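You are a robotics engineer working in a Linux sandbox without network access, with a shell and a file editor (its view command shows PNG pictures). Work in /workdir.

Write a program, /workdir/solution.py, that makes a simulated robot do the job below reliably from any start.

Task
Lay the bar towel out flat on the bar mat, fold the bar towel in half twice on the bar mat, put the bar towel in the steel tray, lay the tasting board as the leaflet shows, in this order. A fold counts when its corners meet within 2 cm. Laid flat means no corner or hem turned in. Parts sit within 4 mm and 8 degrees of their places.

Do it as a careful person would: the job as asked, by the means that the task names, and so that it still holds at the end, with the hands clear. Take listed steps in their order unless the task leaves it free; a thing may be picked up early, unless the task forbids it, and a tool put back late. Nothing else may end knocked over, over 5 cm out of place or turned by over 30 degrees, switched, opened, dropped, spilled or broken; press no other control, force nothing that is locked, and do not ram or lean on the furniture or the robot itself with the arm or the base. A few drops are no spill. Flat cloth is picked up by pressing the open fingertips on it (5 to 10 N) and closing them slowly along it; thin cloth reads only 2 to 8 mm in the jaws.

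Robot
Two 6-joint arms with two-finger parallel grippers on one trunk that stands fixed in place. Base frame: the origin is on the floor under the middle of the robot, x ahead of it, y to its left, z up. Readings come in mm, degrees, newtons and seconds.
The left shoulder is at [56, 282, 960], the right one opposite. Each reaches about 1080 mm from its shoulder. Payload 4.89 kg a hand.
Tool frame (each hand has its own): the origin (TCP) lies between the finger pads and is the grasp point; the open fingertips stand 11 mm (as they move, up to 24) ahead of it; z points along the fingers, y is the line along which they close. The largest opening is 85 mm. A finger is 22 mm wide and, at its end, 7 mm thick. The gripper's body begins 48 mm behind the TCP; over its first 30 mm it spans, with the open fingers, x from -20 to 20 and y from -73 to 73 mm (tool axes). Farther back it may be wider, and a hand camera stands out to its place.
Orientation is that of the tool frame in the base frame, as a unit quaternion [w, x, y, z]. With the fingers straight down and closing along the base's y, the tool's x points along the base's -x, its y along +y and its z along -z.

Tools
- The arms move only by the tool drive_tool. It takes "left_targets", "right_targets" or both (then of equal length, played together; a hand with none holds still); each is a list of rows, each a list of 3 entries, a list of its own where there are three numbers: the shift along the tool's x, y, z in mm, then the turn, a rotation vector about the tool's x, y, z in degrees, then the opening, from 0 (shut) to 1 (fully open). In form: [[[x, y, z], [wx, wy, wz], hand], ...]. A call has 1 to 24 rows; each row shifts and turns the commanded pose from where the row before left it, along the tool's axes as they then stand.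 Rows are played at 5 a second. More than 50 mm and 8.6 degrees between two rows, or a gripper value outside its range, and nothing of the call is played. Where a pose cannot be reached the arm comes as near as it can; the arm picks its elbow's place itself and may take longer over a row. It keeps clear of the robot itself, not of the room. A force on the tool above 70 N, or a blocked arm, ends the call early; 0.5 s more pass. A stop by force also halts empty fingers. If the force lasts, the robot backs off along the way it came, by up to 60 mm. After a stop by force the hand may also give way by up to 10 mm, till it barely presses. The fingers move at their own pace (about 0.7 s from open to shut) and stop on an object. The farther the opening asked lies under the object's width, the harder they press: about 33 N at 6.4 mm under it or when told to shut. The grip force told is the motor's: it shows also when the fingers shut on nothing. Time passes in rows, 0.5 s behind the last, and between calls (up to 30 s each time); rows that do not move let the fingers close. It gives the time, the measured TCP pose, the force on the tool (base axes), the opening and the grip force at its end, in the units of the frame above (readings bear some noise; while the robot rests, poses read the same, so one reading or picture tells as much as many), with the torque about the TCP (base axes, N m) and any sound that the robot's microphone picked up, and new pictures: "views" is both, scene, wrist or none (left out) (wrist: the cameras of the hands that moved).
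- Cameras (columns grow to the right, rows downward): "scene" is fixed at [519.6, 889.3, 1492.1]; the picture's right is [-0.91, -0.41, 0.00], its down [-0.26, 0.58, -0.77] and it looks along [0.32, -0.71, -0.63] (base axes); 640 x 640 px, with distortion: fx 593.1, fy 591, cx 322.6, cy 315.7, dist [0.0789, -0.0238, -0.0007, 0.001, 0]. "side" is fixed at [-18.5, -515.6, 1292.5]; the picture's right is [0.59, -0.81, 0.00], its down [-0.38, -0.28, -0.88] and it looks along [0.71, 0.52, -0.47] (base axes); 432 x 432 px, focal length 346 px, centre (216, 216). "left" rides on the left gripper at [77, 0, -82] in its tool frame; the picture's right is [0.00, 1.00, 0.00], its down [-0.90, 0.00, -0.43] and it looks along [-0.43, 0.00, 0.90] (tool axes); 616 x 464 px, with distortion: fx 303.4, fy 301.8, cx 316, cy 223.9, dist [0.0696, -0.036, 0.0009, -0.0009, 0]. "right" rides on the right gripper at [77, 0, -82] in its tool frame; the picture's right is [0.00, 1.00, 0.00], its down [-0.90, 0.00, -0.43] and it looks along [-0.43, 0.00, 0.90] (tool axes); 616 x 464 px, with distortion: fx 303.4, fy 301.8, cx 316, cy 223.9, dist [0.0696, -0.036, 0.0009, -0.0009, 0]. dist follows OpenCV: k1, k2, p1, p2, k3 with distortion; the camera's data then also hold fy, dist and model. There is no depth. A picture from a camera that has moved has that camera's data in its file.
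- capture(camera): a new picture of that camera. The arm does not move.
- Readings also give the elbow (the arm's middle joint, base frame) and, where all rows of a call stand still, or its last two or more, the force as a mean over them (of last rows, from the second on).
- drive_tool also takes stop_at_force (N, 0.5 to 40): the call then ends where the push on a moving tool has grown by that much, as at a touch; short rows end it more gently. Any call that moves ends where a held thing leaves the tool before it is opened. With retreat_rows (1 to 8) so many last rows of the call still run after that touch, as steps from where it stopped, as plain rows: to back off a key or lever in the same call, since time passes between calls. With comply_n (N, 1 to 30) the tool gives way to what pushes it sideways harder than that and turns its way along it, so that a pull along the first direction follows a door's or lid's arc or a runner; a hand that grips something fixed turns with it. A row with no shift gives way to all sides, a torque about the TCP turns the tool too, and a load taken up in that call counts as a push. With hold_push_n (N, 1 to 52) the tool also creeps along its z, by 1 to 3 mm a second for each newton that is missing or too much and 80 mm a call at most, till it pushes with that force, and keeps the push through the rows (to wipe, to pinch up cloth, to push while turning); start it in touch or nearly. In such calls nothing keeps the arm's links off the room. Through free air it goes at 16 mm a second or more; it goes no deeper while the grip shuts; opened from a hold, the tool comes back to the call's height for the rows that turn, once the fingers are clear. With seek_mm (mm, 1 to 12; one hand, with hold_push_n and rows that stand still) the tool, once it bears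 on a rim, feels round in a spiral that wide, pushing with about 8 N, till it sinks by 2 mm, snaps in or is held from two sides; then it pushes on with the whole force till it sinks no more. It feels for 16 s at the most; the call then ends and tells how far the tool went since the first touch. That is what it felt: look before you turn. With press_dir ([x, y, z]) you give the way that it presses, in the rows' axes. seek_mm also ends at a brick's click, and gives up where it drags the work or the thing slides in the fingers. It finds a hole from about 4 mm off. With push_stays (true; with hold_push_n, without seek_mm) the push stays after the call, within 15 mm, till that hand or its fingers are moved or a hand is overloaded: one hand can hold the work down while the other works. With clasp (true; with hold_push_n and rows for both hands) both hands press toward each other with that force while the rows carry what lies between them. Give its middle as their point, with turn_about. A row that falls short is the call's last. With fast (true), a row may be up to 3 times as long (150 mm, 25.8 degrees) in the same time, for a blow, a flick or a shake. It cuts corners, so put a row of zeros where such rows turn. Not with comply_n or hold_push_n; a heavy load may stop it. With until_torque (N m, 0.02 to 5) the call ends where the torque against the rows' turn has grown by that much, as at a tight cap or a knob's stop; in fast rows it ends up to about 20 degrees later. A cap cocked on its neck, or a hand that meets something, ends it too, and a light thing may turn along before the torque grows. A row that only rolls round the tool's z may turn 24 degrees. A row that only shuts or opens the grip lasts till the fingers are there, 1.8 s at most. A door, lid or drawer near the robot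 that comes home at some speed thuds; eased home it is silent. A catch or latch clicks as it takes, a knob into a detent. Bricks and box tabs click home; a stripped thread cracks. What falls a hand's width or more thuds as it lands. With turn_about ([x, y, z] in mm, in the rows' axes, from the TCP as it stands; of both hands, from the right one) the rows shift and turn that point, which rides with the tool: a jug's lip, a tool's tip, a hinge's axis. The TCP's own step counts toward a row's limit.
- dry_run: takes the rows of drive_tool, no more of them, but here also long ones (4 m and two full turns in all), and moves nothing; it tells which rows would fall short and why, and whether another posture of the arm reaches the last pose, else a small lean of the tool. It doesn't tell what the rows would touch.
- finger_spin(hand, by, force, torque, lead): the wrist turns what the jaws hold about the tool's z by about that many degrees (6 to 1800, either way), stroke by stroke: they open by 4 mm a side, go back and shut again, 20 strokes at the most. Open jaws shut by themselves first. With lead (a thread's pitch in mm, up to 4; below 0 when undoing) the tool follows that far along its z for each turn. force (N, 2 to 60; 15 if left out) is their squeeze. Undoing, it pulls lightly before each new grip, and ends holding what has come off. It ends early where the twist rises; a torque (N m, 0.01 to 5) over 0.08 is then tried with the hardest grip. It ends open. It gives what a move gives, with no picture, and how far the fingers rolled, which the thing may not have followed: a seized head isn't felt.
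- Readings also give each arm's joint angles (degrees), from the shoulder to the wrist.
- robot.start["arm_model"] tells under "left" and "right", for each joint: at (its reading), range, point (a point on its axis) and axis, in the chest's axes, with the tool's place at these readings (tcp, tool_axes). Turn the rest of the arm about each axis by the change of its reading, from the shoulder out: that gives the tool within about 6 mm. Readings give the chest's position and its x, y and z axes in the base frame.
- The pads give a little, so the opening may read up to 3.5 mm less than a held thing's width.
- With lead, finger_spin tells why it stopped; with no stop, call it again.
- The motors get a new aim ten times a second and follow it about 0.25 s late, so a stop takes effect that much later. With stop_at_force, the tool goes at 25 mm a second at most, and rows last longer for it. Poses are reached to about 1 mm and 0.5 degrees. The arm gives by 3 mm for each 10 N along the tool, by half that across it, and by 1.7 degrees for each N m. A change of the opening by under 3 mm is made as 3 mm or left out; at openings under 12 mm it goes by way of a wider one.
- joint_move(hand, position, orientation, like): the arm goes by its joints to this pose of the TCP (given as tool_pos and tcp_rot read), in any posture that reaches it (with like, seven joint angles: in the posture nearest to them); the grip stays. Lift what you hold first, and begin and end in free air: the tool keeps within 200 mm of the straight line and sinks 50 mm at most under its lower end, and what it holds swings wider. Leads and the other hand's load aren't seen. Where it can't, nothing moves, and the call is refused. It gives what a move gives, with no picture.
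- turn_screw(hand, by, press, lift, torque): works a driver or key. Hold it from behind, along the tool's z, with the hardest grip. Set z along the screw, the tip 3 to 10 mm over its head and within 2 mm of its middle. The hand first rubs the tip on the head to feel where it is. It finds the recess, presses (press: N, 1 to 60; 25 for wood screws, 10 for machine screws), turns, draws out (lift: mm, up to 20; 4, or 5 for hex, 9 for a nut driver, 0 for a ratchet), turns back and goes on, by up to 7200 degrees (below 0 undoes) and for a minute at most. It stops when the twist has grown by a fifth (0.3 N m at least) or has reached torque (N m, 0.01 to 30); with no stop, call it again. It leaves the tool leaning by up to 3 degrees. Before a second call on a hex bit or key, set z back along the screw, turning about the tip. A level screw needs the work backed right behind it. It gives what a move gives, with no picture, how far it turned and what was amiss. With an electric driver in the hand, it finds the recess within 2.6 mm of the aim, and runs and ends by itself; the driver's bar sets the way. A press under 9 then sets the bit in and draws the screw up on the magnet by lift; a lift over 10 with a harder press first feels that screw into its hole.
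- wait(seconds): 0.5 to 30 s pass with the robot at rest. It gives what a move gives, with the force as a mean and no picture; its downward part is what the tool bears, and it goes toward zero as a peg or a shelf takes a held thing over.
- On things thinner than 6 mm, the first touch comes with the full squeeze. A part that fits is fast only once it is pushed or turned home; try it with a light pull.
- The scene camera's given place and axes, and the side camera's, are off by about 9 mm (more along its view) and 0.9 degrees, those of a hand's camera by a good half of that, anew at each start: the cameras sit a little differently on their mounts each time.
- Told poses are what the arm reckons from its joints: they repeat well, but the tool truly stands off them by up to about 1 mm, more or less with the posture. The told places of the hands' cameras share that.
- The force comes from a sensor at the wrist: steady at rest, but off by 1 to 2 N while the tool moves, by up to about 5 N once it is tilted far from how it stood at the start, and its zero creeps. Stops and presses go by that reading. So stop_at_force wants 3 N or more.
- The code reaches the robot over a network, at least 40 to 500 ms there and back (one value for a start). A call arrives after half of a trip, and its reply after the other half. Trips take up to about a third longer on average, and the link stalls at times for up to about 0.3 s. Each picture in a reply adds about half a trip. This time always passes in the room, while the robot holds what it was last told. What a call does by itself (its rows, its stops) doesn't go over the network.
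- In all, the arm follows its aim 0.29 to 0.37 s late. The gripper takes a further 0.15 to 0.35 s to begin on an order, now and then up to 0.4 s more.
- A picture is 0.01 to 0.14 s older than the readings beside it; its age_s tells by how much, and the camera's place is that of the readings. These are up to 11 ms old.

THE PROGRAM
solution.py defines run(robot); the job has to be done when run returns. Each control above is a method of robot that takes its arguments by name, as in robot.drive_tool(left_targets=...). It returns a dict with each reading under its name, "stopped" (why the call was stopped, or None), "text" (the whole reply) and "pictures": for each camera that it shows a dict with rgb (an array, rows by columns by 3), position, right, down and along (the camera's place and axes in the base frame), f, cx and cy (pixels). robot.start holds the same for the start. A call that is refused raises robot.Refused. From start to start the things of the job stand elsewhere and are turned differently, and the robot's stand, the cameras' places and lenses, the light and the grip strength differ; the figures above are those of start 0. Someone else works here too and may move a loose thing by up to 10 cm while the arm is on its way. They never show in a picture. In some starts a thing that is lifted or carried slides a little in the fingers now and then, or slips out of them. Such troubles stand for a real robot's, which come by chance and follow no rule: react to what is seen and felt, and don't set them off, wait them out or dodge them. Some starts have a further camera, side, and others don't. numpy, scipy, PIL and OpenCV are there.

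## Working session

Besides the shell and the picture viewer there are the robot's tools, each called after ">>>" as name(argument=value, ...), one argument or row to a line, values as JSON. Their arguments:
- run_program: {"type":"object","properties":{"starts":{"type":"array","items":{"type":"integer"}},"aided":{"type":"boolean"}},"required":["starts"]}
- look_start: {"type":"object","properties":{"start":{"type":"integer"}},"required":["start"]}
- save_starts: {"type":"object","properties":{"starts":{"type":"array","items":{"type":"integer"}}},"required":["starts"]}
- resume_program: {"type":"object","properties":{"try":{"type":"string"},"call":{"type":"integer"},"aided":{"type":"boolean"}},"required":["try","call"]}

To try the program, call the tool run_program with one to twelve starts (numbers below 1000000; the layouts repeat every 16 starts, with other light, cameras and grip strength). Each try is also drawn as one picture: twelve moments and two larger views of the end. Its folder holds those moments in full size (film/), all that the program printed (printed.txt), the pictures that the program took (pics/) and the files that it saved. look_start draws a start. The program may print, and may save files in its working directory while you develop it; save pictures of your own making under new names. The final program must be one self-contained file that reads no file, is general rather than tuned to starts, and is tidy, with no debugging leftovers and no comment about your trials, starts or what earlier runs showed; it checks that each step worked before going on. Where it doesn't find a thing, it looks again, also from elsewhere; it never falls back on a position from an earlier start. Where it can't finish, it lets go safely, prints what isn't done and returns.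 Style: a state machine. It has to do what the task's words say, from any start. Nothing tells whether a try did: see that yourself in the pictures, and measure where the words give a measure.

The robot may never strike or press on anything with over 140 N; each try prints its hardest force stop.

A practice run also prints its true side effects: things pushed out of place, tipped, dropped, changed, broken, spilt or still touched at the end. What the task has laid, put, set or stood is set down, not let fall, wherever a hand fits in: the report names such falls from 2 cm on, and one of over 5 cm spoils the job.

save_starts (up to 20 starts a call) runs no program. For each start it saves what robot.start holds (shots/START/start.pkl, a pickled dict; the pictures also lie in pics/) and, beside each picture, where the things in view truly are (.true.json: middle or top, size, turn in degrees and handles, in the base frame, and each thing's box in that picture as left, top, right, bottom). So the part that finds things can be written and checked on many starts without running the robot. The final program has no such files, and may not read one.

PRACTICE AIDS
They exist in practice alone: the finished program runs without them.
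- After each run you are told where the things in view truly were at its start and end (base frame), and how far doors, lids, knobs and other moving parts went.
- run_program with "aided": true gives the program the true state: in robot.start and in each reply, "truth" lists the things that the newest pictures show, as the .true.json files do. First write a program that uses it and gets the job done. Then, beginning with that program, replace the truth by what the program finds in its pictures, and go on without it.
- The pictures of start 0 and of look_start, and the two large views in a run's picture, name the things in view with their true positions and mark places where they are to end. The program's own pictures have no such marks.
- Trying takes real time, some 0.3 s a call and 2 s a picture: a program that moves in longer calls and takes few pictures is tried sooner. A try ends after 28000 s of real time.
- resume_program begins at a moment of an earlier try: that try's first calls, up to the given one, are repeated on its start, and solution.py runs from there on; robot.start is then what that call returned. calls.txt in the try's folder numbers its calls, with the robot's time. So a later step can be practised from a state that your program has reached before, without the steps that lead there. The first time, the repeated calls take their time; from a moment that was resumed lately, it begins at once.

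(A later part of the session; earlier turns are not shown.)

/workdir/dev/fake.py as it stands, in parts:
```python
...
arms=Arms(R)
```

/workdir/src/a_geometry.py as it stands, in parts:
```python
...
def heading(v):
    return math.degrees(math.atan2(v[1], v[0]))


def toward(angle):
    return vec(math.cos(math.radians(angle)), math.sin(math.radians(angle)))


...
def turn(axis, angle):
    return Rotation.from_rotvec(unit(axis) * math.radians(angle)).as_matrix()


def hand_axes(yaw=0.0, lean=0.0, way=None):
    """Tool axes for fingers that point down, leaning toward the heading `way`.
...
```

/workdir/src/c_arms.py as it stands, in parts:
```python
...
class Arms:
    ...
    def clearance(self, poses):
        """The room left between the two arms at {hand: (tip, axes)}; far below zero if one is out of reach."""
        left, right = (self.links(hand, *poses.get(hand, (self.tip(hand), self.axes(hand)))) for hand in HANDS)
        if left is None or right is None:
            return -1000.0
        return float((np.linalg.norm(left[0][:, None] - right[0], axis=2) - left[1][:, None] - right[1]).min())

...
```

```bash
cd /workdir; cat src/e_survey.py src/f_towel_work.py src/z_dev.py; cat dev/harness.py dev/data.py dev/build.py dev/fake.py
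```

```text
# ---------------------------------------------------------------- the survey

def over_mat(mat, ahead, left, up):
    return vec(mat.world((ahead, left)), mat.z + up)


def survey(arms):
    """Find the mat, feel its height and set both hand cameras right by its edges."""
    height = arms.shoulder["left"][2]
    mat = None
    for ahead, aside, lean in ((700, 140, 0), (620, 140, 15), (650, 330, 5)):
        views = arms.look({hand: (vec(ahead, SIDE[hand] * aside, height + 140), hand_axes(0, lean)) for hand in HANDS})
        mat = mat_from_pair(views)
        if mat:
            break
    else:
        raise Trouble("the bar mat was not found")

    pictures = [(hand, view.picture) for hand, view in zip(HANDS, views)]
    for ahead, aside, up, yaw, lean in ((-110, 150, 230, 0, 20), (-20, 150, 240, 70, 0), (-20, 150, 220, -70, 0)):
        views = arms.look({hand: (over_mat(mat, ahead, SIDE[hand] * aside, up), hand_axes(mat.angle + yaw, lean))
                           for hand in HANDS})
        pictures += [(hand, view.picture) for hand, view in zip(HANDS, views)]
    arms.mounts, mat, misfit = calibrate(pictures, mat, touched=False)
    if misfit > 1.0:
        raise Trouble("the pictures of the bar mat do not agree")
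    arms.balance = {hand: colour_balance(View(picture, arms.mounts[hand]), mat) for hand, picture in pictures[:2]}

    spots = {hand: over_mat(mat, -90, SIDE[hand] * 110, 0) for hand in HANDS}
    arms.move({hand: [To(spots[hand] + (0, 0, 110), hand_axes(mat.angle), 0), To(spots[hand] + (0, 0, 14))]
               for hand in HANDS})
    arms.move({hand: To(rows=10) for hand in HANDS}, hold_push_n=4)
    if all(arms.force(hand)[2] > 2 for hand in HANDS):
        mat.z = np.mean([arms.tip(hand)[2] for hand in HANDS])
        arms.mounts, mat, _ = calibrate(pictures, mat, touched=True)
    arms.move({hand: To(by=(0, 0, 120)) for hand in HANDS})
    return mat


def mat_from_pair(views):
    """The mat, with its height from the shift between two views; or None."""
    z = views[0].position[2] - 450
    mats = [find_mat(view, z) for view in views]
    if not all(mats):
        return None
    base = (views[0].position - views[1].position)[:2]
    scale = 1 / (1 - (mats[0].middle - mats[1].middle) @ base / (base @ base))
    middle = np.mean([view.position[:2] + (mat.middle - view.position[:2]) * scale
                      for view, mat in zip(views, mats)], 0)
    if np.abs(mats[0].size / mats[1].size - 1).max() > 0.12 or not 0.6 < scale < 1.5:
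        return None
    return Box(middle, (mats[0].angle + mats[1].angle) / 2, (mats[0].size + mats[1].size) / 2 * scale,
               views[0].position[2] - 450 * scale)


# ---------------------------------------------------------------- handling the towel

FINGER = 7.0
PAR = dict(gap=40, tail=8, inset=9, sweep=0, press=4, extra=0)


@dataclass
class Pinch:
    """Where to set the open fingertips on the cloth, the line they close along, and the hand's shift meanwhile."""
    middle: np.ndarray
    along: np.ndarray
    gap: float
    slide: np.ndarray


def corner_pinch(towel, corner, aim, gap):
    """A pinch at a corner that closes along the side leading toward `aim`, with both fingertips on the cloth."""
    direct = unit(aim - corner.tip)
    along = max(corner.sides, key=lambda side: side @ direct)
    if corner.clean < 0.3 or along @ direct < 0.85:
        along = direct
    across = left_of(along) * np.sign(left_of(along) @ (corner.sides[0] + corner.sides[1]) or 1)
    start = corner.point if corner.clean > 0.3 else corner.tip
    shifts = sorted(itertools.product(range(0, 60, 2), range(-30, 32, 2)), key=length)
    outer = np.array([start + along * (PAR['tail'] + a) + across * (PAR['inset'] + b) for a, b in shifts])
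    on_cloth = np.minimum(towel.inside(outer) + 1.5, towel.inside(outer + along * (gap + FINGER / 2)) + 1.5)
    good = on_cloth > (3 if corner.clean > 0.3 else 8)
    return Pinch(outer[good.argmax()] + along * gap / 2, along, gap, along * gap / 2)


def towel_lies_flat(towel):
    box, share = fit_box(towel.outline)
    gaps = [np.linalg.norm(towel.outline - corner, axis=1).min() for corner in box.corners()]
    return share > 0.7 and max(gaps) < 8 and (np.sort(box.size) > np.sort(TOWEL_SIZE) - 9).all()


def corner_pairs(towel):
    """Pairs of corners by which to lift the towel, the most promising first."""
    scored = []
    for a, b in itertools.combinations(towel.corners, 2):
        a, b = sorted((a, b), key=lambda corner: -corner.clean)
        span = length(b.tip - a.tip)
        if span < 130:
            continue
        score = span / 400
        off_side = math.degrees(math.acos(min(1, max(side @ unit(b.tip - a.tip) for side in a.sides))))
        if a.clean > 0.45 and off_side < 22:
            short = min(abs(span - side) for side in TOWEL_SIZE)
            score += 1 + a.clean + b.clean - off_side / 40 + 1.0 * math.exp(-(short / 35) ** 2)
        scored.append((score, a, b))
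    return [(a, b) for _, a, b in sorted(scored, key=lambda entry: -entry[0])]


class TowelWork:
    def __init__(self, arms, mat):
        self.arms, self.mat = arms, mat
        self.misses = 0

    def see(self):
        """The towel on and around the mat, from both hands held high."""
        views = self.arms.look({hand: (over_mat(self.mat, -80, SIDE[hand] * 140, 370), hand_axes(self.mat.angle))
                                for hand in HANDS})
        return Towel(views, self.mat.middle, (300, 520), self.mat.z + 1)

    def see_closely(self, hand, middle):
        """The towel around a place, from two sides with one hand."""
        views = []
        for aside in (60, -60):
            tip = vec(middle + (-130, aside), self.mat.z + 230)
            views += self.arms.look({hand: (tip, self.arms.leaning(hand, tip, least=12))})
        return Towel(views, middle, 260, self.mat.z)

    def pinch(self, pinches, axes, z, force=6):
        """Press the open fingertips on the cloth and shut them slowly. True if every hand has cloth."""
        arms = self.arms
        hover = {hand: To(vec(pinch.middle, z + 90), axes[hand], pinch.gap) for hand, pinch in pinches.items()}
        if not arms.move({hand: [way, To()] for hand, way in hover.items()}):
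            return False
        arms.move({hand: To(vec(pinch.middle, z + 5), step=25) for hand, pinch in pinches.items()})
        arms.move({hand: [To(rows=3), To(gap=0, by=vec(pinch.slide, 0), rows=6), To(rows=2)]
                   for hand, pinch in pinches.items()}, hold_push_n=force)
        return all(arms.holds(hand) for hand in pinches)

    def unpinch(self, slides, gap):
        """Open the fingers while they press, so that they smooth out their pleat, and rise."""
        if PAR['press']:
            self.arms.move({hand: [To(rows=3), To(gap=gap, by=vec(slide, 0), rows=6), To()]
                            for hand, slide in slides.items()}, hold_push_n=PAR['press'])
        else:
            self.arms.move({hand: [To(gap=gap, by=vec(slide, 0), rows=5), To(rows=2)] for hand, slide in slides.items()})
        self.rise(slides)

    def rise(self, hands):
        for _ in range(2):
            if self.arms.move({hand: [To(by=(0, 0, 20), rows=2), To(by=(0, 0, 80))] for hand in hands}):
                return

    def carry(self, paths):
        """Move hands that hold cloth. True if they arrive and all still hold it."""
        return self.arms.move(paths) and all(self.arms.holds(hand) for hand in paths)

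    def put_down(self):
        """Lay whatever the hands hold on the mat, drawn out toward the holding side, and let go."""
        arms, mat = self.arms, self.mat
        holding = [hand for hand in HANDS if arms.holds(hand)]
        if len(holding) == 2:
            arms.move({hand: To(over_mat(mat, -60, SIDE[hand] * 110, 8), hand_axes(mat.angle), step=30)
                       for hand in HANDS})
        elif holding:
            hand, other = holding[0], OTHER[holding[0]]
            arms.move({other: To(over_mat(mat, -140, SIDE[other] * 300, 300), hand_axes(mat.angle), WIDEST)})
            up = max(arms.tip(hand)[2] - mat.z, 100)
            arms.move({hand: [To(over_mat(mat, -30, 0, up)),
                              To(over_mat(mat, -30, SIDE[hand] * 150, 8), hand_axes(mat.angle), step=30)]})
        arms.move({hand: [To(gap=45, rows=3), To(rows=2)] for hand in HANDS})
        self.rise(holding or HANDS)

    def fetch(self, towel):
        """Lift the towel by its best corner with one hand and draw it out across the mat."""
        arms, mat = self.arms, self.mat
        hand = "left" if mat.local(towel.middle)[1] > 0 else "right"
        arms.move({OTHER[hand]: To(over_mat(mat, -200, -SIDE[hand] * 330, 330), hand_axes(mat.angle))})
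        towel = self.see_closely(hand, towel.middle)
        if not towel.found:
            return
        ranked = sorted(towel.corners, key=lambda corner: -corner.clean)
        for corner in ranked[self.misses // 3 % max(len(ranked), 1):]:
            choices = [corner_pinch(towel, corner, corner.tip + side * 100, 44 + 5 * (self.misses % 3))
                       for side in corner.sides]
            for pinch in sorted(choices, key=lambda pinch: abs(wrap(heading(pinch.along) - 90, 180))):
                axes = arms.leaning(hand, vec(pinch.middle, mat.z + 90), wrap(heading(pinch.along) - 90, 180))
                if axes is None:
                    continue
                pinch.slide = np.zeros(2)
                if not self.pinch({hand: pinch}, {hand: axes}, mat.z, force=7):
                    self.misses += 1
                    arms.move({hand: To(gap=pinch.gap, by=(0, 0, 8), rows=3)})
                    return self.rise([hand])
                side = SIDE[hand]
                high = over_mat(mat, -40, -side * 130, 410)
                done = self.carry({hand: [To(by=(0, 0, 120), step=30),
                                          To(over_mat(mat, 0, side * 200, 330), hand_axes(mat.angle, 15)),
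                                          To(high, hand_axes(mat.angle, 30, mat.angle - side * 40)), To(rows=3),
                                          To(over_mat(mat, -20, side * 60, 150), hand_axes(mat.angle), step=28),
                                          To(over_mat(mat, -20, side * 180, 8), step=28)]})
                if not done:
                    return self.put_down()
                arms.move({hand: [To(gap=45, rows=3), To(rows=2)]})
                return self.rise([hand])
        self.misses += 1

    def spread(self, towel):
        """Lift the towel by two corners, stretch it between the hands and draw it over the mat."""
        arms, mat = self.arms, self.mat
        gap = PAR['gap'] + 5 * (self.misses % 3)
        for pair in corner_pairs(towel):
            corners = dict(zip(HANDS, sorted(pair, key=lambda corner: -mat.local(corner.tip)[1])))
            line = unit(corners["left"].tip - corners["right"].tip)
            pinches = {hand: corner_pinch(towel, corners[hand], corners[OTHER[hand]].tip, gap) for hand in HANDS}
            axes = {hand: arms.leaning(hand, vec(pinch.middle, mat.z + 90), heading(-SIDE[hand] * pinch.along) - 90)
                    for hand, pinch in pinches.items()}
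            if all(way is not None for way in axes.values()):
                break
        else:
            return self.fetch(towel)
        note('pair', *[(c.tip.round(), round(c.clean, 2)) for c in corners.values()])
        if not self.pinch(pinches, axes, mat.z):
            self.misses += 1
            note('MISS')
            return self.unpinch({hand: -pinch.slide for hand, pinch in pinches.items()}, gap) if arms.tip("left")[2] < mat.z + 30 else None
        self.misses = 0
        cloth_is_near = left_of(line) @ (towel.middle - corners["right"].tip) > 0
        if not self.lay(1 if cloth_is_near else -1):
            note('LOST')
            return self.put_down()
        self.unpinch({hand: mat.axes[1] * SIDE[hand] * (gap / 2 + PAR['sweep'] + PAR['extra']) for hand in HANDS}, gap)

    def abreast(self, ahead, middle, span, up, least=0, **pace):
        """A waypoint for each hand, side by side over the mat."""
        tips = {hand: over_mat(self.mat, ahead, middle + SIDE[hand] * span / 2, up) for hand in HANDS}
        axes = {hand: self.arms.leaning(hand, tip, self.mat.angle, least) for hand, tip in tips.items()}
        return {hand: To(tips[hand], hand_axes(self.mat.angle, 35) if axes[hand] is None else axes[hand], **pace)
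                for hand in HANDS}

    def carry_abreast(self, *stations):
        return self.carry({hand: [station[hand] for station in stations] for hand in HANDS})

    def lay(self, way):
        """With the towel in both hands: stretch it, and draw it away from the robot (way 1) or toward it (-1)."""
        arms, mat = self.arms, self.mat
        span = length(arms.tip("left") - arms.tip("right")) - 8
        if not self.carry({hand: To(by=(0, 0, 110) + vec(unit(arms.tip(OTHER[hand]) - arms.tip(hand))) * 4, step=30)
                           for hand in HANDS}):
            return False
        if not self.carry_abreast(self.abreast(-way * 60, -15, span, 280)):
            return False
        arms.move({hand: To(by=vec(mat.axes[1] * SIDE[hand] * (420 - span) / 2, 0), step=5) for hand in HANDS},
                  stop_at_force=3)
        span = length(arms.tip("left") - arms.tip("right")) - 8
        note('taut', span + 8)
        depth = TOWEL_SIZE[0] if span < 245 else TOWEL_SIZE[1]
        middle = -20 if span < 320 else -5
        end = way * (depth / 2 - 8) - 10
        start = np.clip(-way * (depth / 2 + 30) - 10, -10 - mat.size[0] / 2, mat.size[0] / 2 - 35)
        return self.carry_abreast(
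            self.abreast(start + way * 40, middle, span, depth + 25),
            self.abreast(start, middle, span, depth + 25), self.abreast(start, middle, span, depth + 25, rows=3),
            self.abreast(start + way * 15, middle, span, depth - 10, step=25),
            self.abreast(end - way * 45, middle, span, 40, step=25),
            self.abreast(end - way * 12, middle, span, 24, step=20),
            self.abreast(end, middle, span - 2 * PAR['sweep'], 6, rows=2))


def note(*a): pass
import sys,os,time,pickle,random,traceback
import numpy as np, cv2
import main
from main import *
from data import show,px,label
from PIL import Image
np.set_printoptions(precision=0,suppress=True,linewidth=200)
LOG=open('log.txt','a'); T0=time.time()
START=int(os.getcwd().split('start')[-1].split('_')[0])
def log(*a): print(*a,file=LOG,flush=True)
class Spy:
    "logs replies and keeps the newest truth"
    def __init__(s,robot): s._r=robot; s.start=robot.start; s.Refused=robot.Refused; s.truth={}; s.t=0; s.n=0; s.last=robot.start; s._take(robot.start)
    def _take(s,r):
        if isinstance(r.get('truth'),list):
            for t in r['truth']: s.truth[t['name']]=t
        if 'left_tool_pos' in r: s.last=r
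        s.t=r.get('time',s.t)
    def __getattr__(s,k):
        f=getattr(s._r,k)
        def call(**kw):
            r=f(**kw); s.n+=1; s._take(r)
            ex=[l for l in r['text'].split('\n') if l and not l.startswith(('time','left_','right_','chest','left joints','right joints')) and 'as was asked' not in l]
            if ex and k!='capture': log(f'   !! {s.n}',' | '.join(ex)[:260])
            return r
        return call
    def towel(s):
        t=s.truth.get('bar towel')
        return '' if not t else ' '.join('(%d %d %d)'%tuple(c) for c in t['own_corners'])+f" open {t['lies_open']} top {t['top_z']:.0f}"
    def note(s,*a):
        r=s.last
        log(f'{s.t:.0f}s #{s.n}',*[round(x,1) if isinstance(x,float) else x for x in a],f"o {r['left_opening']:.1f} {r['right_opening']:.1f}")
def draw(t,title='',truth=None,gain=1.3,crop=None):
    im=show(t.plan,gain=gain)
    if t.found:
        for c in t.corners:
            cv2.circle(im,px(t.plan,c.point),3,(255,0,255),1); q=px(t.plan,c.tip); label(im,f'{c.clean:.2f}',(q[0]-15,q[1]-6),(255,255,255),0.5)
    if truth:
        for c in truth['own_corners']: cv2.circle(im,px(t.plan,c),2,(255,0,0),-1)
    if crop is not None:
        q=px(t.plan,crop); im=np.ascontiguousarray(im[max(q[1]-200,0):q[1]+200,max(q[0]-240,0):q[0]+240])
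    return label(im,title,(3,15),s=0.55)
N=[0]
def snap(spy,t,title,crop=(795,-10)):
    Image.fromarray(draw(t,f'{START} {N[0]} {title}',spy.truth.get('bar towel'),crop=crop)).save(f'top{N[0]:02d}.png'); 
    log(f'== {N[0]} {title} t{spy.t:.0f} #{spy.n} real{time.time()-T0:.0f}',spy.towel()); N[0]+=1
def begin(robot):
    spy=Spy(robot); main.note=spy.note
    return spy
import json,glob,pickle,numpy as np
from PIL import Image
from vis import grid,label
np.set_printoptions(precision=1,suppress=True,linewidth=170)
def pic(f):
    d=json.load(open(f[:-4]+'.json')); d['rgb']=np.array(Image.open(f).convert('RGB')); return d
def pics(d,h): return [pic(f) for f in sorted(glob.glob(f'{d}/pics/*_{h}.png'))]
def runs(n): return sorted(glob.glob(f'/workdir/runs/{n}_*'),key=lambda d:int(d.split('start')[-1]))
def show(plan,img=None,gain=1.0):
    "far at top, left at left"
    a=plan.rgb if img is None else img
    a=np.clip(a*gain,0,255).astype('uint8')
    if a.ndim==2: a=np.dstack([a]*3)
    return np.ascontiguousarray(a.transpose(1,0,2)[::-1,::-1])
def px(plan,p):
    c=(np.asarray(p)[:2]-plan.origin)/plan.step; H,W=plan.rgb.shape[:2]
    return (int(round(H-1-c[1])),int(round(W-1-c[0])))
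import glob
open('/workdir/dev/main.py','w').write(''.join(open(f).read() for f in sorted(glob.glob('/workdir/src/[a-z]_*.py'))).rstrip()+'\n')
import pickle
from main import *
class R: start=pickle.load(open('/workdir/shots/0/start.pkl','rb'))
arms=Arms(R)
```

```bash
cd /workdir; cat dev/mont.py dev/vis.py dev/pick.py; ls runs/010_start65 runs/010_start65/film; cat runs/010_start65/log.txt | head -80; cat shots/0/*.true.json | head -c 3000
```

```text
import sys,os
from PIL import Image,ImageDraw
def mont(files,out,cols=3,scale=1.0,crop=None):
    ims=[]
    for f in files:
        im=Image.open(f).convert('RGB')
        if crop: im=im.crop(crop)
        if scale!=1: im=im.resize((int(im.width*scale),int(im.height*scale)),Image.LANCZOS)
        ImageDraw.Draw(im).text((3,3),'/'.join(f.split('/')[-3::2]),fill=(255,255,0)); ims.append(im)
    w=max(i.width for i in ims); h=max(i.height for i in ims); rows=-(-len(ims)//cols)
    M=Image.new('RGB',(w*min(cols,len(ims)),h*rows))
    for k,i in enumerate(ims): M.paste(i,((k%cols)*w,(k//cols)*h))
    M.save(out)
if __name__=='__main__':
    a=sys.argv[1:]; o={}
    while a[0].startswith('-'):
        k=a.pop(0); v=a.pop(0)
        if k=='-c': o['cols']=int(v)
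        if k=='-s': o['scale']=float(v)
        if k=='-r': o['crop']=tuple(map(int,v.split(',')))
        if k=='-o': o['out']=v
    o.setdefault('out','/workdir/view/m.png'); mont(a,**o)
import json, math, numpy as np, cv2
from PIL import Image
class Cam:
    def __init__(s,pic):
        s.rgb=np.asarray(pic['rgb']); s.p=np.array(pic['position'],float)
        s.A=np.array([pic['right'],pic['down'],pic['along']],float)
        s.K=np.array([[pic['f'],0,pic['cx']],[0,pic.get('fy',pic['f']),pic['cy']],[0,0,1.]]); s.dist=np.array(pic.get('dist',[0]*5),float)
    def project(s,P):
        P=np.asarray(P,float); q=(P-s.p)@s.A.T; z=np.maximum(q[...,2],1e-3); x=q[...,0]/z; y=q[...,1]/z
        r2=np.minimum(x*x+y*y,2.2); k1,k2,p1,p2,k3=s.dist; k=1+r2*(k1+r2*(k2+r2*k3))
        xd=x*k+2*p1*x*y+p2*(r2+2*x*x); yd=y*k+p1*(r2+2*y*y)+2*p2*x*y
        return np.stack([s.K[0,0]*xd+s.K[0,2],s.K[1,1]*yd+s.K[1,2]],-1)
    def rays(s,uv):
        uv=np.asarray(uv,float); n=cv2.undistortPointsIter(uv.reshape(-1,1,2),s.K,s.dist,None,None,(3,20,1e-6)).reshape(-1,2)
        return (np.c_[n,np.ones(len(n))]@s.A).reshape(*uv.shape[:-1],3)
    def on_plane(s,uv,z):
        d=s.rays(uv); return s.p+d*((z-s.p[2])/d[...,2])[...,None]
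    def top(s,x0,x1,y0,y1,z=745,mm=1.0,img=None):
        """picture from above: rows run from far (x1) to near, columns from left (y1) to right"""
        X,Y=np.meshgrid(np.arange(x1,x0,-mm),np.arange(y1,y0,-mm),indexing='ij')
        uv=s.project(np.stack([X,Y,np.full(X.shape,float(z))],-1)).astype('float32')
        return cv2.remap(s.rgb if img is None else img,uv[...,0],uv[...,1],cv2.INTER_CUBIC if img is None else cv2.INTER_LINEAR)
def load(f):
    d=json.load(open(f[:-4]+'.json')); d['rgb']=np.array(Image.open(f).convert('RGB')); return Cam(d)
def grid(ims,cols,out='/workdir/view/m.png',scale=1):
    w=max(i.shape[1] for i in ims); h=max(i.shape[0] for i in ims); rows=-(-len(ims)//cols)
    M=np.zeros((h*rows,w*min(cols,len(ims)),3),'uint8')
    for k,i in enumerate(ims):
        if i.ndim==2: i=np.dstack([i]*3)
        M[(k//cols)*h:(k//cols)*h+i.shape[0],(k%cols)*w:(k%cols)*w+i.shape[1]]=i
    if scale!=1: M=cv2.resize(M,None,fx=scale,fy=scale,interpolation=cv2.INTER_AREA if scale<1 else cv2.INTER_CUBIC)
    Image.fromarray(M).save(out)
def label(im,t,at=(3,12),c=(255,255,0),s=0.42):
    cv2.putText(im,str(t),(int(at[0]),int(at[1])),cv2.FONT_HERSHEY_SIMPLEX,s,c,1,cv2.LINE_AA); return im
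import sys,glob
sys.path.insert(0,'/workdir/dev')
from mont import mont
# usage: pick.py run starts(comma|all) cam:index[,cam:index] [scale] [cols] [crop]
run,starts,specs=sys.argv[1:4]
ds=sorted(glob.glob(f'/workdir/runs/{run}_*'),key=lambda d:int(d.split('start')[-1].split('_')[0])) if starts=='all' else [glob.glob(f'/workdir/runs/{run}_*start{s}')[0] for s in starts.split(',')]
fs=[]
for d in ds:
    for sp in specs.split(','):
        c,i=sp.split(':'); L=sorted(glob.glob(f'{d}/pics/*_{c}.png'))
        try: fs.append(L[int(i)])
        except IndexError: fs.append(L[0])
a=sys.argv[4:]
mont(fs,'/workdir/view/m.png',scale=float(a[0]) if a else 0.6,cols=int(a[1]) if len(a)>1 else len(specs.split(',')),crop=tuple(map(int,a[2].split(','))) if len(a)>2 else None)
runs/010_start65:
cal.pkl
calls.txt
film
film.png
log.txt
pics
printed.txt
solution.py
top00.png
top01.png
top02.png
top03.png
top04.png
top05.png
top06.png
top07.png
top08.png
top09.png
top10.png
top11.png
top12.png
top13.png
top14.png
top15.png
top16.png
top17.png
top18.png
top19.png
top20.png
top21.png
top22.png
top23.png
top24.png
top25.png
top26.png
top27.png
top28.png
top29.png
top30.png
top31.png
top32.png
top33.png

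runs/010_start65/film:
00_0s.png
01_25s.png
02_54s.png
03_83s.png
04_107s.png
05_142s.png
06_182s.png
07_233s.png
08_298s.png
09_372s.png
10_460s.png
11_557s.png
mat [800.7 -10.9] 0.01 [370.2 431.5] 741.2 {'left': array([ 1.5, -0. , -4.7, -0.1, -0. ,  0.4]), 'right': array([-7.6, -2.9, -4.6,  0.5, -0.9, -0.4])}
== 0 flat=False t23 #8 real36 (885 -362 741) (950 -431 759) (985 -422 744) (872 -274 741) open 0.2 top 805
   !! 15 stopped in row 4 (right hand): the held thing left the tool; the commanded pose is now the measured one
== 1 flat=False t50 #18 real104 (884 -364 741) (950 -431 759) (990 -421 746) (867 -266 741) open 0.21 top 797
== 2 flat=False t80 #29 real194 (822 7 746) (724 56 749) (764 -23 770) (778 -153 759) open 0.3 top 789
PAR {'gap': 44, 'tail': 8, 'inset': 5, 'sweep': 10, 'press': 3, 'extra': 0}
80s #29 pair (array([725.,  54.]), 0.1) (array([ 807., -209.]), 0.0) o 84.8 85.3
95s #35 taut 277.8 o 2.7 4.0
== 3 flat=False t107 #39 real289 (844 9 745) (640 153 745) (727 -6 752) (662 -137 769) open 0.52 top 773
PAR {'gap': 44, 'tail': 3, 'inset': 5, 'sweep': 0, 'press': 3, 'extra': 0}
107s #39 pair (array([640., 151.]), 0.06) (array([844.,   8.]), 0.92) o 84.8 84.8
121s #45 taut 182.9 o 2.7 2.3
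== 4 flat=False t135 #50 real373 (950 -133 747) (955 93 746) (624 110 747) (621 -145 745) open 0.95 top 760
PAR {'gap': 36, 'tail': 14, 'inset': 9, 'sweep': 10, 'press': 3, 'extra': 6}
135s #50 pair (array([625., 109.]), 0.91) (array([ 622., -144.]), 0.87) o 85.3 85.3
147s #56 taut 166.7 o 2.3 2.3
== 5 flat=False t161 #61 real445 (948 -162 745) (947 87 747) (629 96 745) (632 -157 745) open 0.93 top 759
PAR {'gap': 36, 'tail': 14, 'inset': 5, 'sweep': 10, 'press': 3, 'extra': 6}
161s #61 pair (array([ 632., -157.]), 0.72) (array([ 953., -162.]), 0.72) o 85.3 85.3
176s #67 taut 260.7 o 2.3 2.3
== 6 flat=False t189 #72 real518 (671 -195 745) (918 -193 747) (922 140 745) (685 101 745) open 0.96 top 764
PAR {'gap': 36, 'tail': 14, 'inset': 5, 'sweep': 0, 'press': 3, 'extra': 6}
189s #72 pair (array([923., 139.]), 0.88) (array([ 920., -195.]), 0.82) o 85.3 85.3
202s #78 taut 259.5 o 2.3 2.3
== 7 flat=False t214 #82 real581 (656 -203 745) (906 -193 745) (909 136 747) (658 125 745) open 0.97 top 758
PAR {'gap': 44, 'tail': 8, 'inset': 5, 'sweep': 0, 'press': 3, 'extra': 6}
214s #82 pair (array([660., 124.]), 0.74) (array([ 658., -205.]), 0.85) o 84.8 85.3
228s #88 taut 259.8 o 2.3 2.7
== 8 flat=False t241 #93 real655 (674 -195 745) (916 -186 745) (918 137 748) (685 114 745) open 0.91 top 772
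PAR {'gap': 36, 'tail': 8, 'inset': 13, 'sweep': 0, 'press': 0, 'extra': 0}
241s #93 pair (array([921., 135.]), 0.75) (array([ 920., -185.]), 0.08) o 85.3 85.3
   !! 97 stopped in row 4 (right hand): the held thing left the tool; the commanded pose is now the measured one
250s #97 LOST o 2.3 0.0
== 9 flat=False t261 #102 real706 (692 -178 745) (910 -61 745) (780 118 753) (723 131 745) open 0.53 top 791
PAR {'gap': 44, 'tail': 8, 'inset': 5, 'sweep': 10, 'press': 3, 'extra': 6}
261s #102 pair (array([718., 136.]), 0.0) (array([ 695., -179.]), 0.74) o 84.8 85.3
276s #108 taut 337.7 o 2.3 2.7
== 10 flat=False t288 #112 real795 (671 -189 745) (888 -68 750) (738 150 745) (821 64 755) open 0.58 top 769
PAR {'gap': 36, 'tail': 3, 'inset': 9, 'sweep': 10, 'press': 0, 'extra': 6}
288s #112 pair (array([735., 173.]), 0.26) (array([ 673., -191.]), 0.08) o 85.3 84.8
296s #115 MISS o 2.1 0.0
== 11 flat=False t302 #118 real832 (672 -183 745) (888 -71 751) (737 136 745) (821 63 755) open 0.56 top 766
PAR {'gap': 36, 'tail': 8, 'inset': 13, 'sweep': 0, 'press': 3, 'extra': 6}
302s #118 pair (array([681., 150.]), 0.55) (array([ 674., -183.]), 0.0) o 85.3 84.8
315s #124 taut 279.7 o 2.3 3.1
== 12 flat=False t328 #128 real930 (684 -196 746) (849 -92 753) (718 137 747) (794 26 755) open 0.53 top 770
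PAR {'gap': 44, 'tail': 3, 'inset': 5, 'sweep': 0, 'press': 0, 'extra': 6}
328s #128 pair (array([716., 129.]), 0.25) (array([ 673., -226.]), 0.0) o 84.8 85.3
341s #134 taut 311.6 o 2.1 4.8
== 13 flat=False t354 #139 real1015 (684 -208 745) (832 -87 753) (694 160 754) (858 -16 755) open 0.56 top 765
PAR {'gap': 44, 'tail': 14, 'inset': 13, 'sweep': 10, 'press': 3, 'extra': 6}
354s #139 pair (array([697., 159.]), 0.02) (array([865., -17.]), 0.54) o 85.3 84.8
362s #142 MISS o 2.7 0.0
== 14 flat=False t369 #145 real1051 (687 -210 745) (833 -87 753) (713 142 745) (865 -14 755) open 0.54 top 771
PAR {'gap': 36, 'tail': 14, 'inset': 13, 'sweep': 10, 'press': 0, 'extra': 0}
369s #145 pair (array([713., 140.]), 0.0) (array([869., -15.]), 0.84) o 85.3 84.8
   !! 150 left hand out of reach, approached as far as the arm can: row 2 (row 2: the arm would meet the other arm; short by 21.0 mm and 5.0 degrees)
379s #150 LOST o 2.3 2.3
   !! 151 stopped in row 7 (right hand): the held thing left the tool; the commanded pose is now the measured one
== 15 flat=False t388 #154 real1116 (722 -175 746) (727 -151 770) (761 116 745) (733 -70 771) open 0.28 top 800
PAR {'gap': 44, 'tail': 8, 'inset': 13, 'sweep': 10, 'press': 3, 'extra': 6}
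388s #154 pair (array([757., 117.]), 0.0) (array([ 689., -170.]), 0.0) o 85.3 84.8
401s #160 taut 263.8 o 3.6 1.7
== 16 flat=False t413 #164 real1210 (900 -145 758) (679 -165 745) (661 138 745) (806 160 755) open 0.78 top 775
PAR {'gap': 44, 'tail': 3, 'inset': 13, 'sweep': 10, 'press': 3, 'extra': 0}
413s #164 pair (array([804., 163.]), 0.64) (array([ 907., -141.]), 0.42) o 85.3 85.3
426s #170 taut 260.8 o 2.7 2.7
== 17 flat=False t438 #174 real1275 (910 -191 745) (673 -178 745) (674 138 748) (916 130 753) open 0.94 top 762
PAR {'gap': 36, 'tail': 3, 'inset': 13, 'sweep': 10, 'press': 3, 'extra': 0}
438s #174 pair (array([679., 139.]), 0.69) (array([ 675., -184.]), 0.4) o 85.3 85.3
451s #180 taut 265.3 o 2.3 2.3
== 18 flat=False t464 #185 real1351 (905 -183 745) (667 -174 747) (654 131 745) (891 147 754) open 0.91 top 761
PAR {'gap': 36, 'tail': 8, 'inset': 13, 'sweep': 0, 'press': 0, 'extra': 6}
464s #185 pair (array([895., 147.]), 0.66) (array([657., 131.]), 0.79) o 85.3 85.3
   !! 186 right hand out of reach, approached as far as the arm can: row 10 (row 10: the arm would meet the other arm; short by 6.0 mm and 1.0 degrees)
467s #186 MISS o 40.3 40.7
== 19 flat=False t470 #187 real1361 (905 -183 745) (667 -174 747) (654 131 745) (891 147 754) open 0.91 top 761
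PAR {'gap': 44, 'tail': 3, 'inset': 9, 'sweep': 10, 'press': 0, 'extra': 6}
470s #187 pair (array([895., 147.]), 0.68) (array([657., 131.]), 0.78) o 85.3 85.3
   !! 188 right hand out of reach, approached as far as the arm can: row 10 (row 10: the arm would meet the other arm; short by 16.0 mm and 4.0 degrees)cat: 'shots/0/*.true.json': No such file or directory
```

View /workdir/start0/pics/000_scene.png

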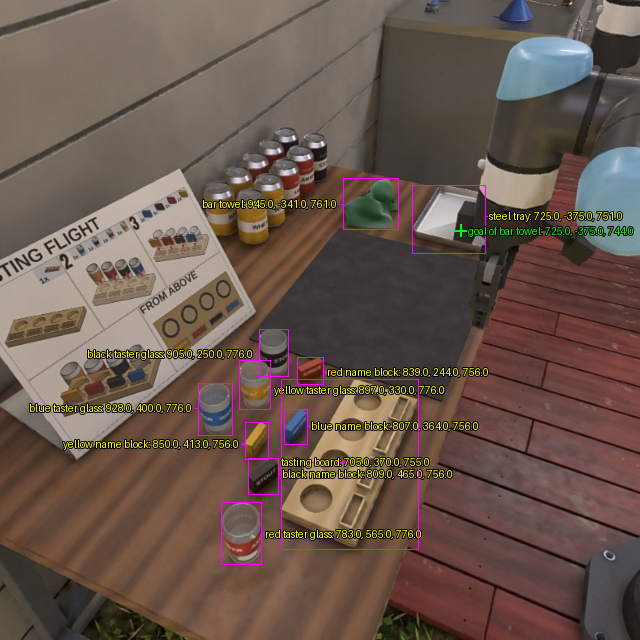

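```bash
cd /workdir; python3 dev/mont.py -c 4 -s 0.85 runs/010_start65/top0[2-9].png; ls shots/0 shots/0/pics; cat shots/0/pics/*scene.true.json | head -c 2500
```

```text
shots/0:
pics
start.pkl

shots/0/pics:
000_left.json
000_left.png
000_left.true.json
000_right.json
000_right.png
000_right.true.json
000_scene.json
000_scene.png
000_scene.true.json
000_side.json
000_side.png
000_side.true.json
{"time_s": 0.0, "things": [{"name": "bar towel", "centre": [945.0, -341.0, 761.0], "corners": [[973.0, -240.0, 746.0], [872.0, -274.0, 741.0], [936.0, -432.0, 753.0], [985.0, -422.0, 744.0]], "top_z": 805.0, "own_corners": [[885.0, -362.0, 741.0], [950.0, -431.0, 759.0], [985.0, -422.0, 744.0], [872.0, -274.0, 741.0]], "lies_open": 0.2, "box": [343, 178, 398, 229]}, {"name": "bar mat", "top": [800.0, -10.0, 744.0], "size": [430.0, 370.0], "yaw": -90.0}, {"name": "towel tray", "top": [725.0, -375.0, 744.0], "size": [234.0, 184.0], "yaw": -90.0}, {"name": "yellow taster glass", "centre": [897.0, 330.0, 776.0], "size": [47.0, 47.0, 72.0], "yaw": -69.0, "tilt": 0, "foot_top_z": [740.0, 812.0], "box": [239, 360, 270, 409]}, {"name": "yellow name block", "centre": [850.0, 413.0, 756.0], "size": [45.0, 13.0, 32.0], "yaw": -92.0, "tilt": 0, "foot_top_z": [740.0, 772.0], "box": [245, 422, 268, 459]}, {"name": "red taster glass", "centre": [783.0, 565.0, 776.0], "size": [47.0, 47.0, 72.0], "yaw": -75.0, "tilt": 0, "foot_top_z": [740.0, 812.0], "box": [221, 502, 261, 564]}, {"name": "red name block", "centre": [839.0, 244.0, 756.0], "size": [45.0, 13.0, 32.0], "yaw": -122.0, "tilt": 0, "foot_top_z": [740.0, 772.0], "box": [297, 357, 323, 384]}, {"name": "black taster glass", "centre": [905.0, 250.0, 776.0], "size": [47.0, 47.0, 72.0], "yaw": -104.0, "tilt": 0, "foot_top_z": [740.0, 812.0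], "box": [259, 329, 288, 376]}, {"name": "black name block", "centre": [809.0, 465.0, 756.0], "size": [45.0, 13.0, 32.0], "yaw": -112.0, "tilt": 0, "foot_top_z": [740.0, 772.0], "box": [248, 458, 278, 494]}, {"name": "blue taster glass", "centre": [928.0, 400.0, 776.0], "size": [47.0, 47.0, 72.0], "yaw": -86.0, "tilt": 0, "foot_top_z": [740.0, 812.0], "box": [198, 383, 232, 435]}, {"name": "blue name block", "centre": [807.0, 364.0, 756.0], "size": [45.0, 13.0, 32.0], "yaw": -97.0, "tilt": 0, "foot_top_z": [740.0, 772.0], "box": [284, 409, 307, 444]}, {"name": "tasting board", "centre": [705.0, 370.0, 755.0], "size": [270.0, 110.0, 30.0], "yaw": -90.0, "tilt": 0, "foot_top_z": [740.0, 770.0], "box": [281, 379, 418, 549]}, {"name": "steel tray", "centre": [725.0, -375.0, 751.0], "size": [240.0, 190.0, 22.0], "yaw": -90.0, "tilt": 0, "foot_top_z": [740.0, 762.0], "box": [412, 185, 485, 253]}]}
```

View /workdir/view/m.png

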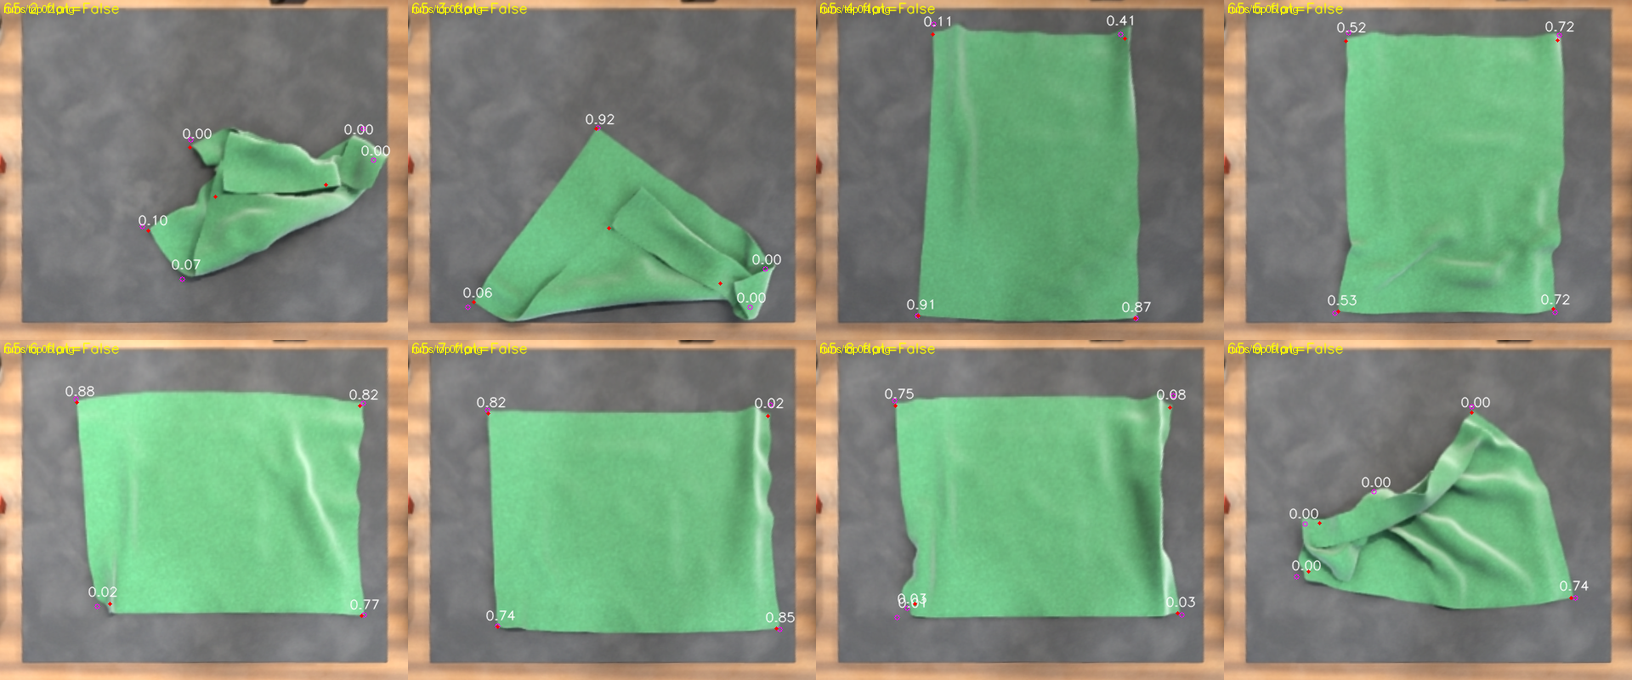

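```bash
cd /workdir/dev; python3 build.py; cat > t_pair.py <<'E'
from fake import *
def cl(mid,ang,span,lean,up,fwd=0):
    d=toward(90+ang); P={}
    for h in HANDS:
        tip=vec(vec(mid)+SIDE[h]*d*span/2,744+up); P[h]=(tip,turn((0,-1,0),fwd)@hand_axes(heading(-SIDE[h]*d),lean))
    return arms.clearance(P)
for span in (100,140,222,302):
    print('span',span)
    for ang in (0,30,45,60,75,90):
        print('  ang',ang,' '.join(f'l{lean}:'+'/'.join('%4d'%max(cl((780,-10),ang,span,lean,up),-99) for up in (0,170)) for lean in (0,10,20,30,40)))
print('tray')
for span in (100,140):
  for ang in (-90,-60,-45,-30,0,30):
    for x in (670,780):
        print(span,'  ang',ang,x,' '.join(f'l{lean}:'+'/'.join('%4d'%max(cl((x,-375),ang,span,lean,up),-99) for up in (0,170)) for lean in (0,10,20,30,40)))
E
python3 t_pair.py; sed -n 45,52p ../runs/010_start65/calls.txt | cut -c1-150
```

```text
span 100
  ang 0 l0: -10/ -10 l10:  39/  39 l20:  56/  56 l30:  56/  56 l40:  56/  56
  ang 30 l0: -12/ -12 l10:  39/  39 l20:  56/  56 l30:  56/  56 l40:  56/  56
  ang 45 l0: -21/ -21 l10:  39/  39 l20:  55/  55 l30:  55/ -99 l40: -99/ -99
  ang 60 l0: -35/ -35 l10:  32/  32 l20:  55/ -99 l30: -99/ -99 l40: -99/ -99
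  ang 75 l0: -54/ -54 l10:  11/ -99 l20: -99/ -99 l30: -99/ -99 l40: -99/ -99
  ang 90 l0: -76/ -76 l10:  -5/ -99 l20: -99/ -99 l30: -99/ -99 l40: -99/ -99
span 140
  ang 0 l0:  30/  30 l10:  79/  79 l20:  96/  96 l30:  96/  96 l40:  96/  96
  ang 30 l0:  25/  25 l10:  79/  79 l20:  96/  96 l30:  96/  96 l40:  96/  96
  ang 45 l0:  12/  12 l10:  79/  79 l20:  95/  95 l30:  95/ -99 l40: -99/ -99
  ang 60 l0:  -7/  -7 l10:  66/ -99 l20: -99/ -99 l30: -99/ -99 l40: -99/ -99
  ang 75 l0: -32/ -32 l10:  47/ -99 l20: -99/ -99 l30: -99/ -99 l40: -99/ -99
  ang 90 l0: -54/ -99 l10: -99/ -99 l20: -99/ -99 l30: -99/ -99 l40: -99/ -99
span 222
  ang 0 l0: 112/ 112 l10: 161/ 161 l20: 178/ 178 l30: 178/ 178 l40: 178/ 178
  ang 30 l0: 102/ 102 l10: 161/ 161 l20: 178/ 178 l30: 178/ 178 l40: 178/ 178
  ang 45 l0:  80/  80 l10: 161/ 161 l20: 177/ -99 l30: -99/ -99 l40: -99/ -99
  ang 60 l0:  56/ -99 l10: -99/ -99 l20: -99/ -99 l30: -99/ -99 l40: -99/ -99
  ang 75 l0:  36/ -99 l10: -99/ -99 l20: -99/ -99 l30: -99/ -99 l40: -99/ -99
  ang 90 l0: -99/ -99 l10: -99/ -99 l20: -99/ -99 l30: -99/ -99 l40: -99/ -99
span 302
  ang 0 l0: 192/ 192 l10: 241/ 241 l20: 258/ 258 l30: 258/ 258 l40: 258/ 258
  ang 30 l0: 174/ 174 l10: 241/ 241 l20: 258/ 258 l30: 258/ 258 l40: 258/ -99
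  ang 45 l0: 150/ 150 l10: 235/ -99 l20: -99/ -99 l30: -99/ -99 l40: -99/ -99
  ang 60 l0: 128/ -99 l10: -99/ -99 l20: -99/ -99 l30: -99/ -99 l40: -99/ -99
  ang 75 l0: -99/ -99 l10: -99/ -99 l20: -99/ -99 l30: -99/ -99 l40: -99/ -99
  ang 90 l0: -99/ -99 l10: -99/ -99 l20: -99/ -99 l30: -99/ -99 l40: -99/ -99
tray
100   ang -90 670 l0: -99/ -99 l10: -99/ -99 l20: -99/ -99 l30: -99/ -99 l40: -99/ -99
100   ang -90 780 l0: -99/ -99 l10: -99/ -99 l20: -99/ -99 l30: -99/ -99 l40: -99/ -99
100   ang -60 670 l0: -99/ -99 l10: -99/ -99 l20: -99/ -99 l30: -99/ -99 l40: -99/ -99
100   ang -60 780 l0: -99/ -99 l10: -99/ -99 l20: -99/ -99 l30: -99/ -99 l40: -99/ -99
100   ang -45 670 l0: -99/ -99 l10: -99/ -99 l20: -99/ -99 l30: -99/ -99 l40: -99/ -99
100   ang -45 780 l0: -99/ -99 l10: -99/ -99 l20: -99/ -99 l30: -99/ -99 l40: -99/ -99
100   ang -30 670 l0: -99/ -99 l10: -99/ -99 l20: -99/ -99 l30: -99/ -99 l40: -99/ -99
100   ang -30 780 l0: -99/ -99 l10: -99/ -99 l20: -99/ -99 l30: -99/ -99 l40: -99/ -99
100   ang 0 670 l0: -99/ -99 l10: -99/ -99 l20:  56/  56 l30:  56/  56 l40:  56/  56
100   ang 0 780 l0: -99/ -99 l10: -99/ -99 l20: -99/ -99 l30: -99/ -99 l40: -99/ -99
100   ang 30 670 l0: -99/ -99 l10:  31/ -99 l20:  56/  56 l30:  56/  56 l40:  56/  56
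100   ang 30 780 l0: -99/ -99 l10: -99/ -99 l20: -99/ -99 l30:  56/  56 l40:  56/  56
140   ang -90 670 l0: -99/ -99 l10: -99/ -99 l20: -99/ -99 l30: -99/ -99 l40: -99/ -99
140   ang -90 780 l0: -99/ -99 l10: -99/ -99 l20: -99/ -99 l30: -99/ -99 l40: -99/ -99
140   ang -60 670 l0: -99/ -99 l10: -99/ -99 l20: -99/ -99 l30: -99/ -99 l40: -99/ -99
140   ang -60 780 l0: -99/ -99 l10: -99/ -99 l20: -99/ -99 l30: -99/ -99 l40: -99/ -99
140   ang -45 670 l0: -99/ -99 l10: -99/ -99 l20: -99/ -99 l30: -99/ -99 l40: -99/ -99
140   ang -45 780 l0: -99/ -99 l10: -99/ -99 l20: -99/ -99 l30: -99/ -99 l40: -99/ -99
140   ang -30 670 l0: -99/ -99 l10: -99/ -99 l20: -99/ -99 l30: -99/ -99 l40: -99/ -99
140   ang -30 780 l0: -99/ -99 l10: -99/ -99 l20: -99/ -99 l30: -99/ -99 l40: -99/ -99
140   ang 0 670 l0: -99/ -99 l10:  79/ -99 l20:  96/  96 l30:  96/  96 l40:  96/  96
140   ang 0 780 l0: -99/ -99 l10: -99/ -99 l20: -99/ -99 l30: -99/ -99 l40:  96/ -99
140   ang 30 670 l0: -99/ -99 l10:  65/  65 l20:  95/  95 l30:  95/  95 l40:  95/  95
140   ang 30 780 l0: -99/ -99 l10: -99/ -99 l20: -99/ -99 l30:  95/  95 l40:  95/  95
45 120.7 s drive_tool
46 126.2 s drive_tool
47 128.2 s drive_tool
48 130.9 s drive_tool
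49 132.5 s drive_tool
50 135.0 s drive_tool
51 137.8 s drive_tool
52 139.5 s drive_tool
```

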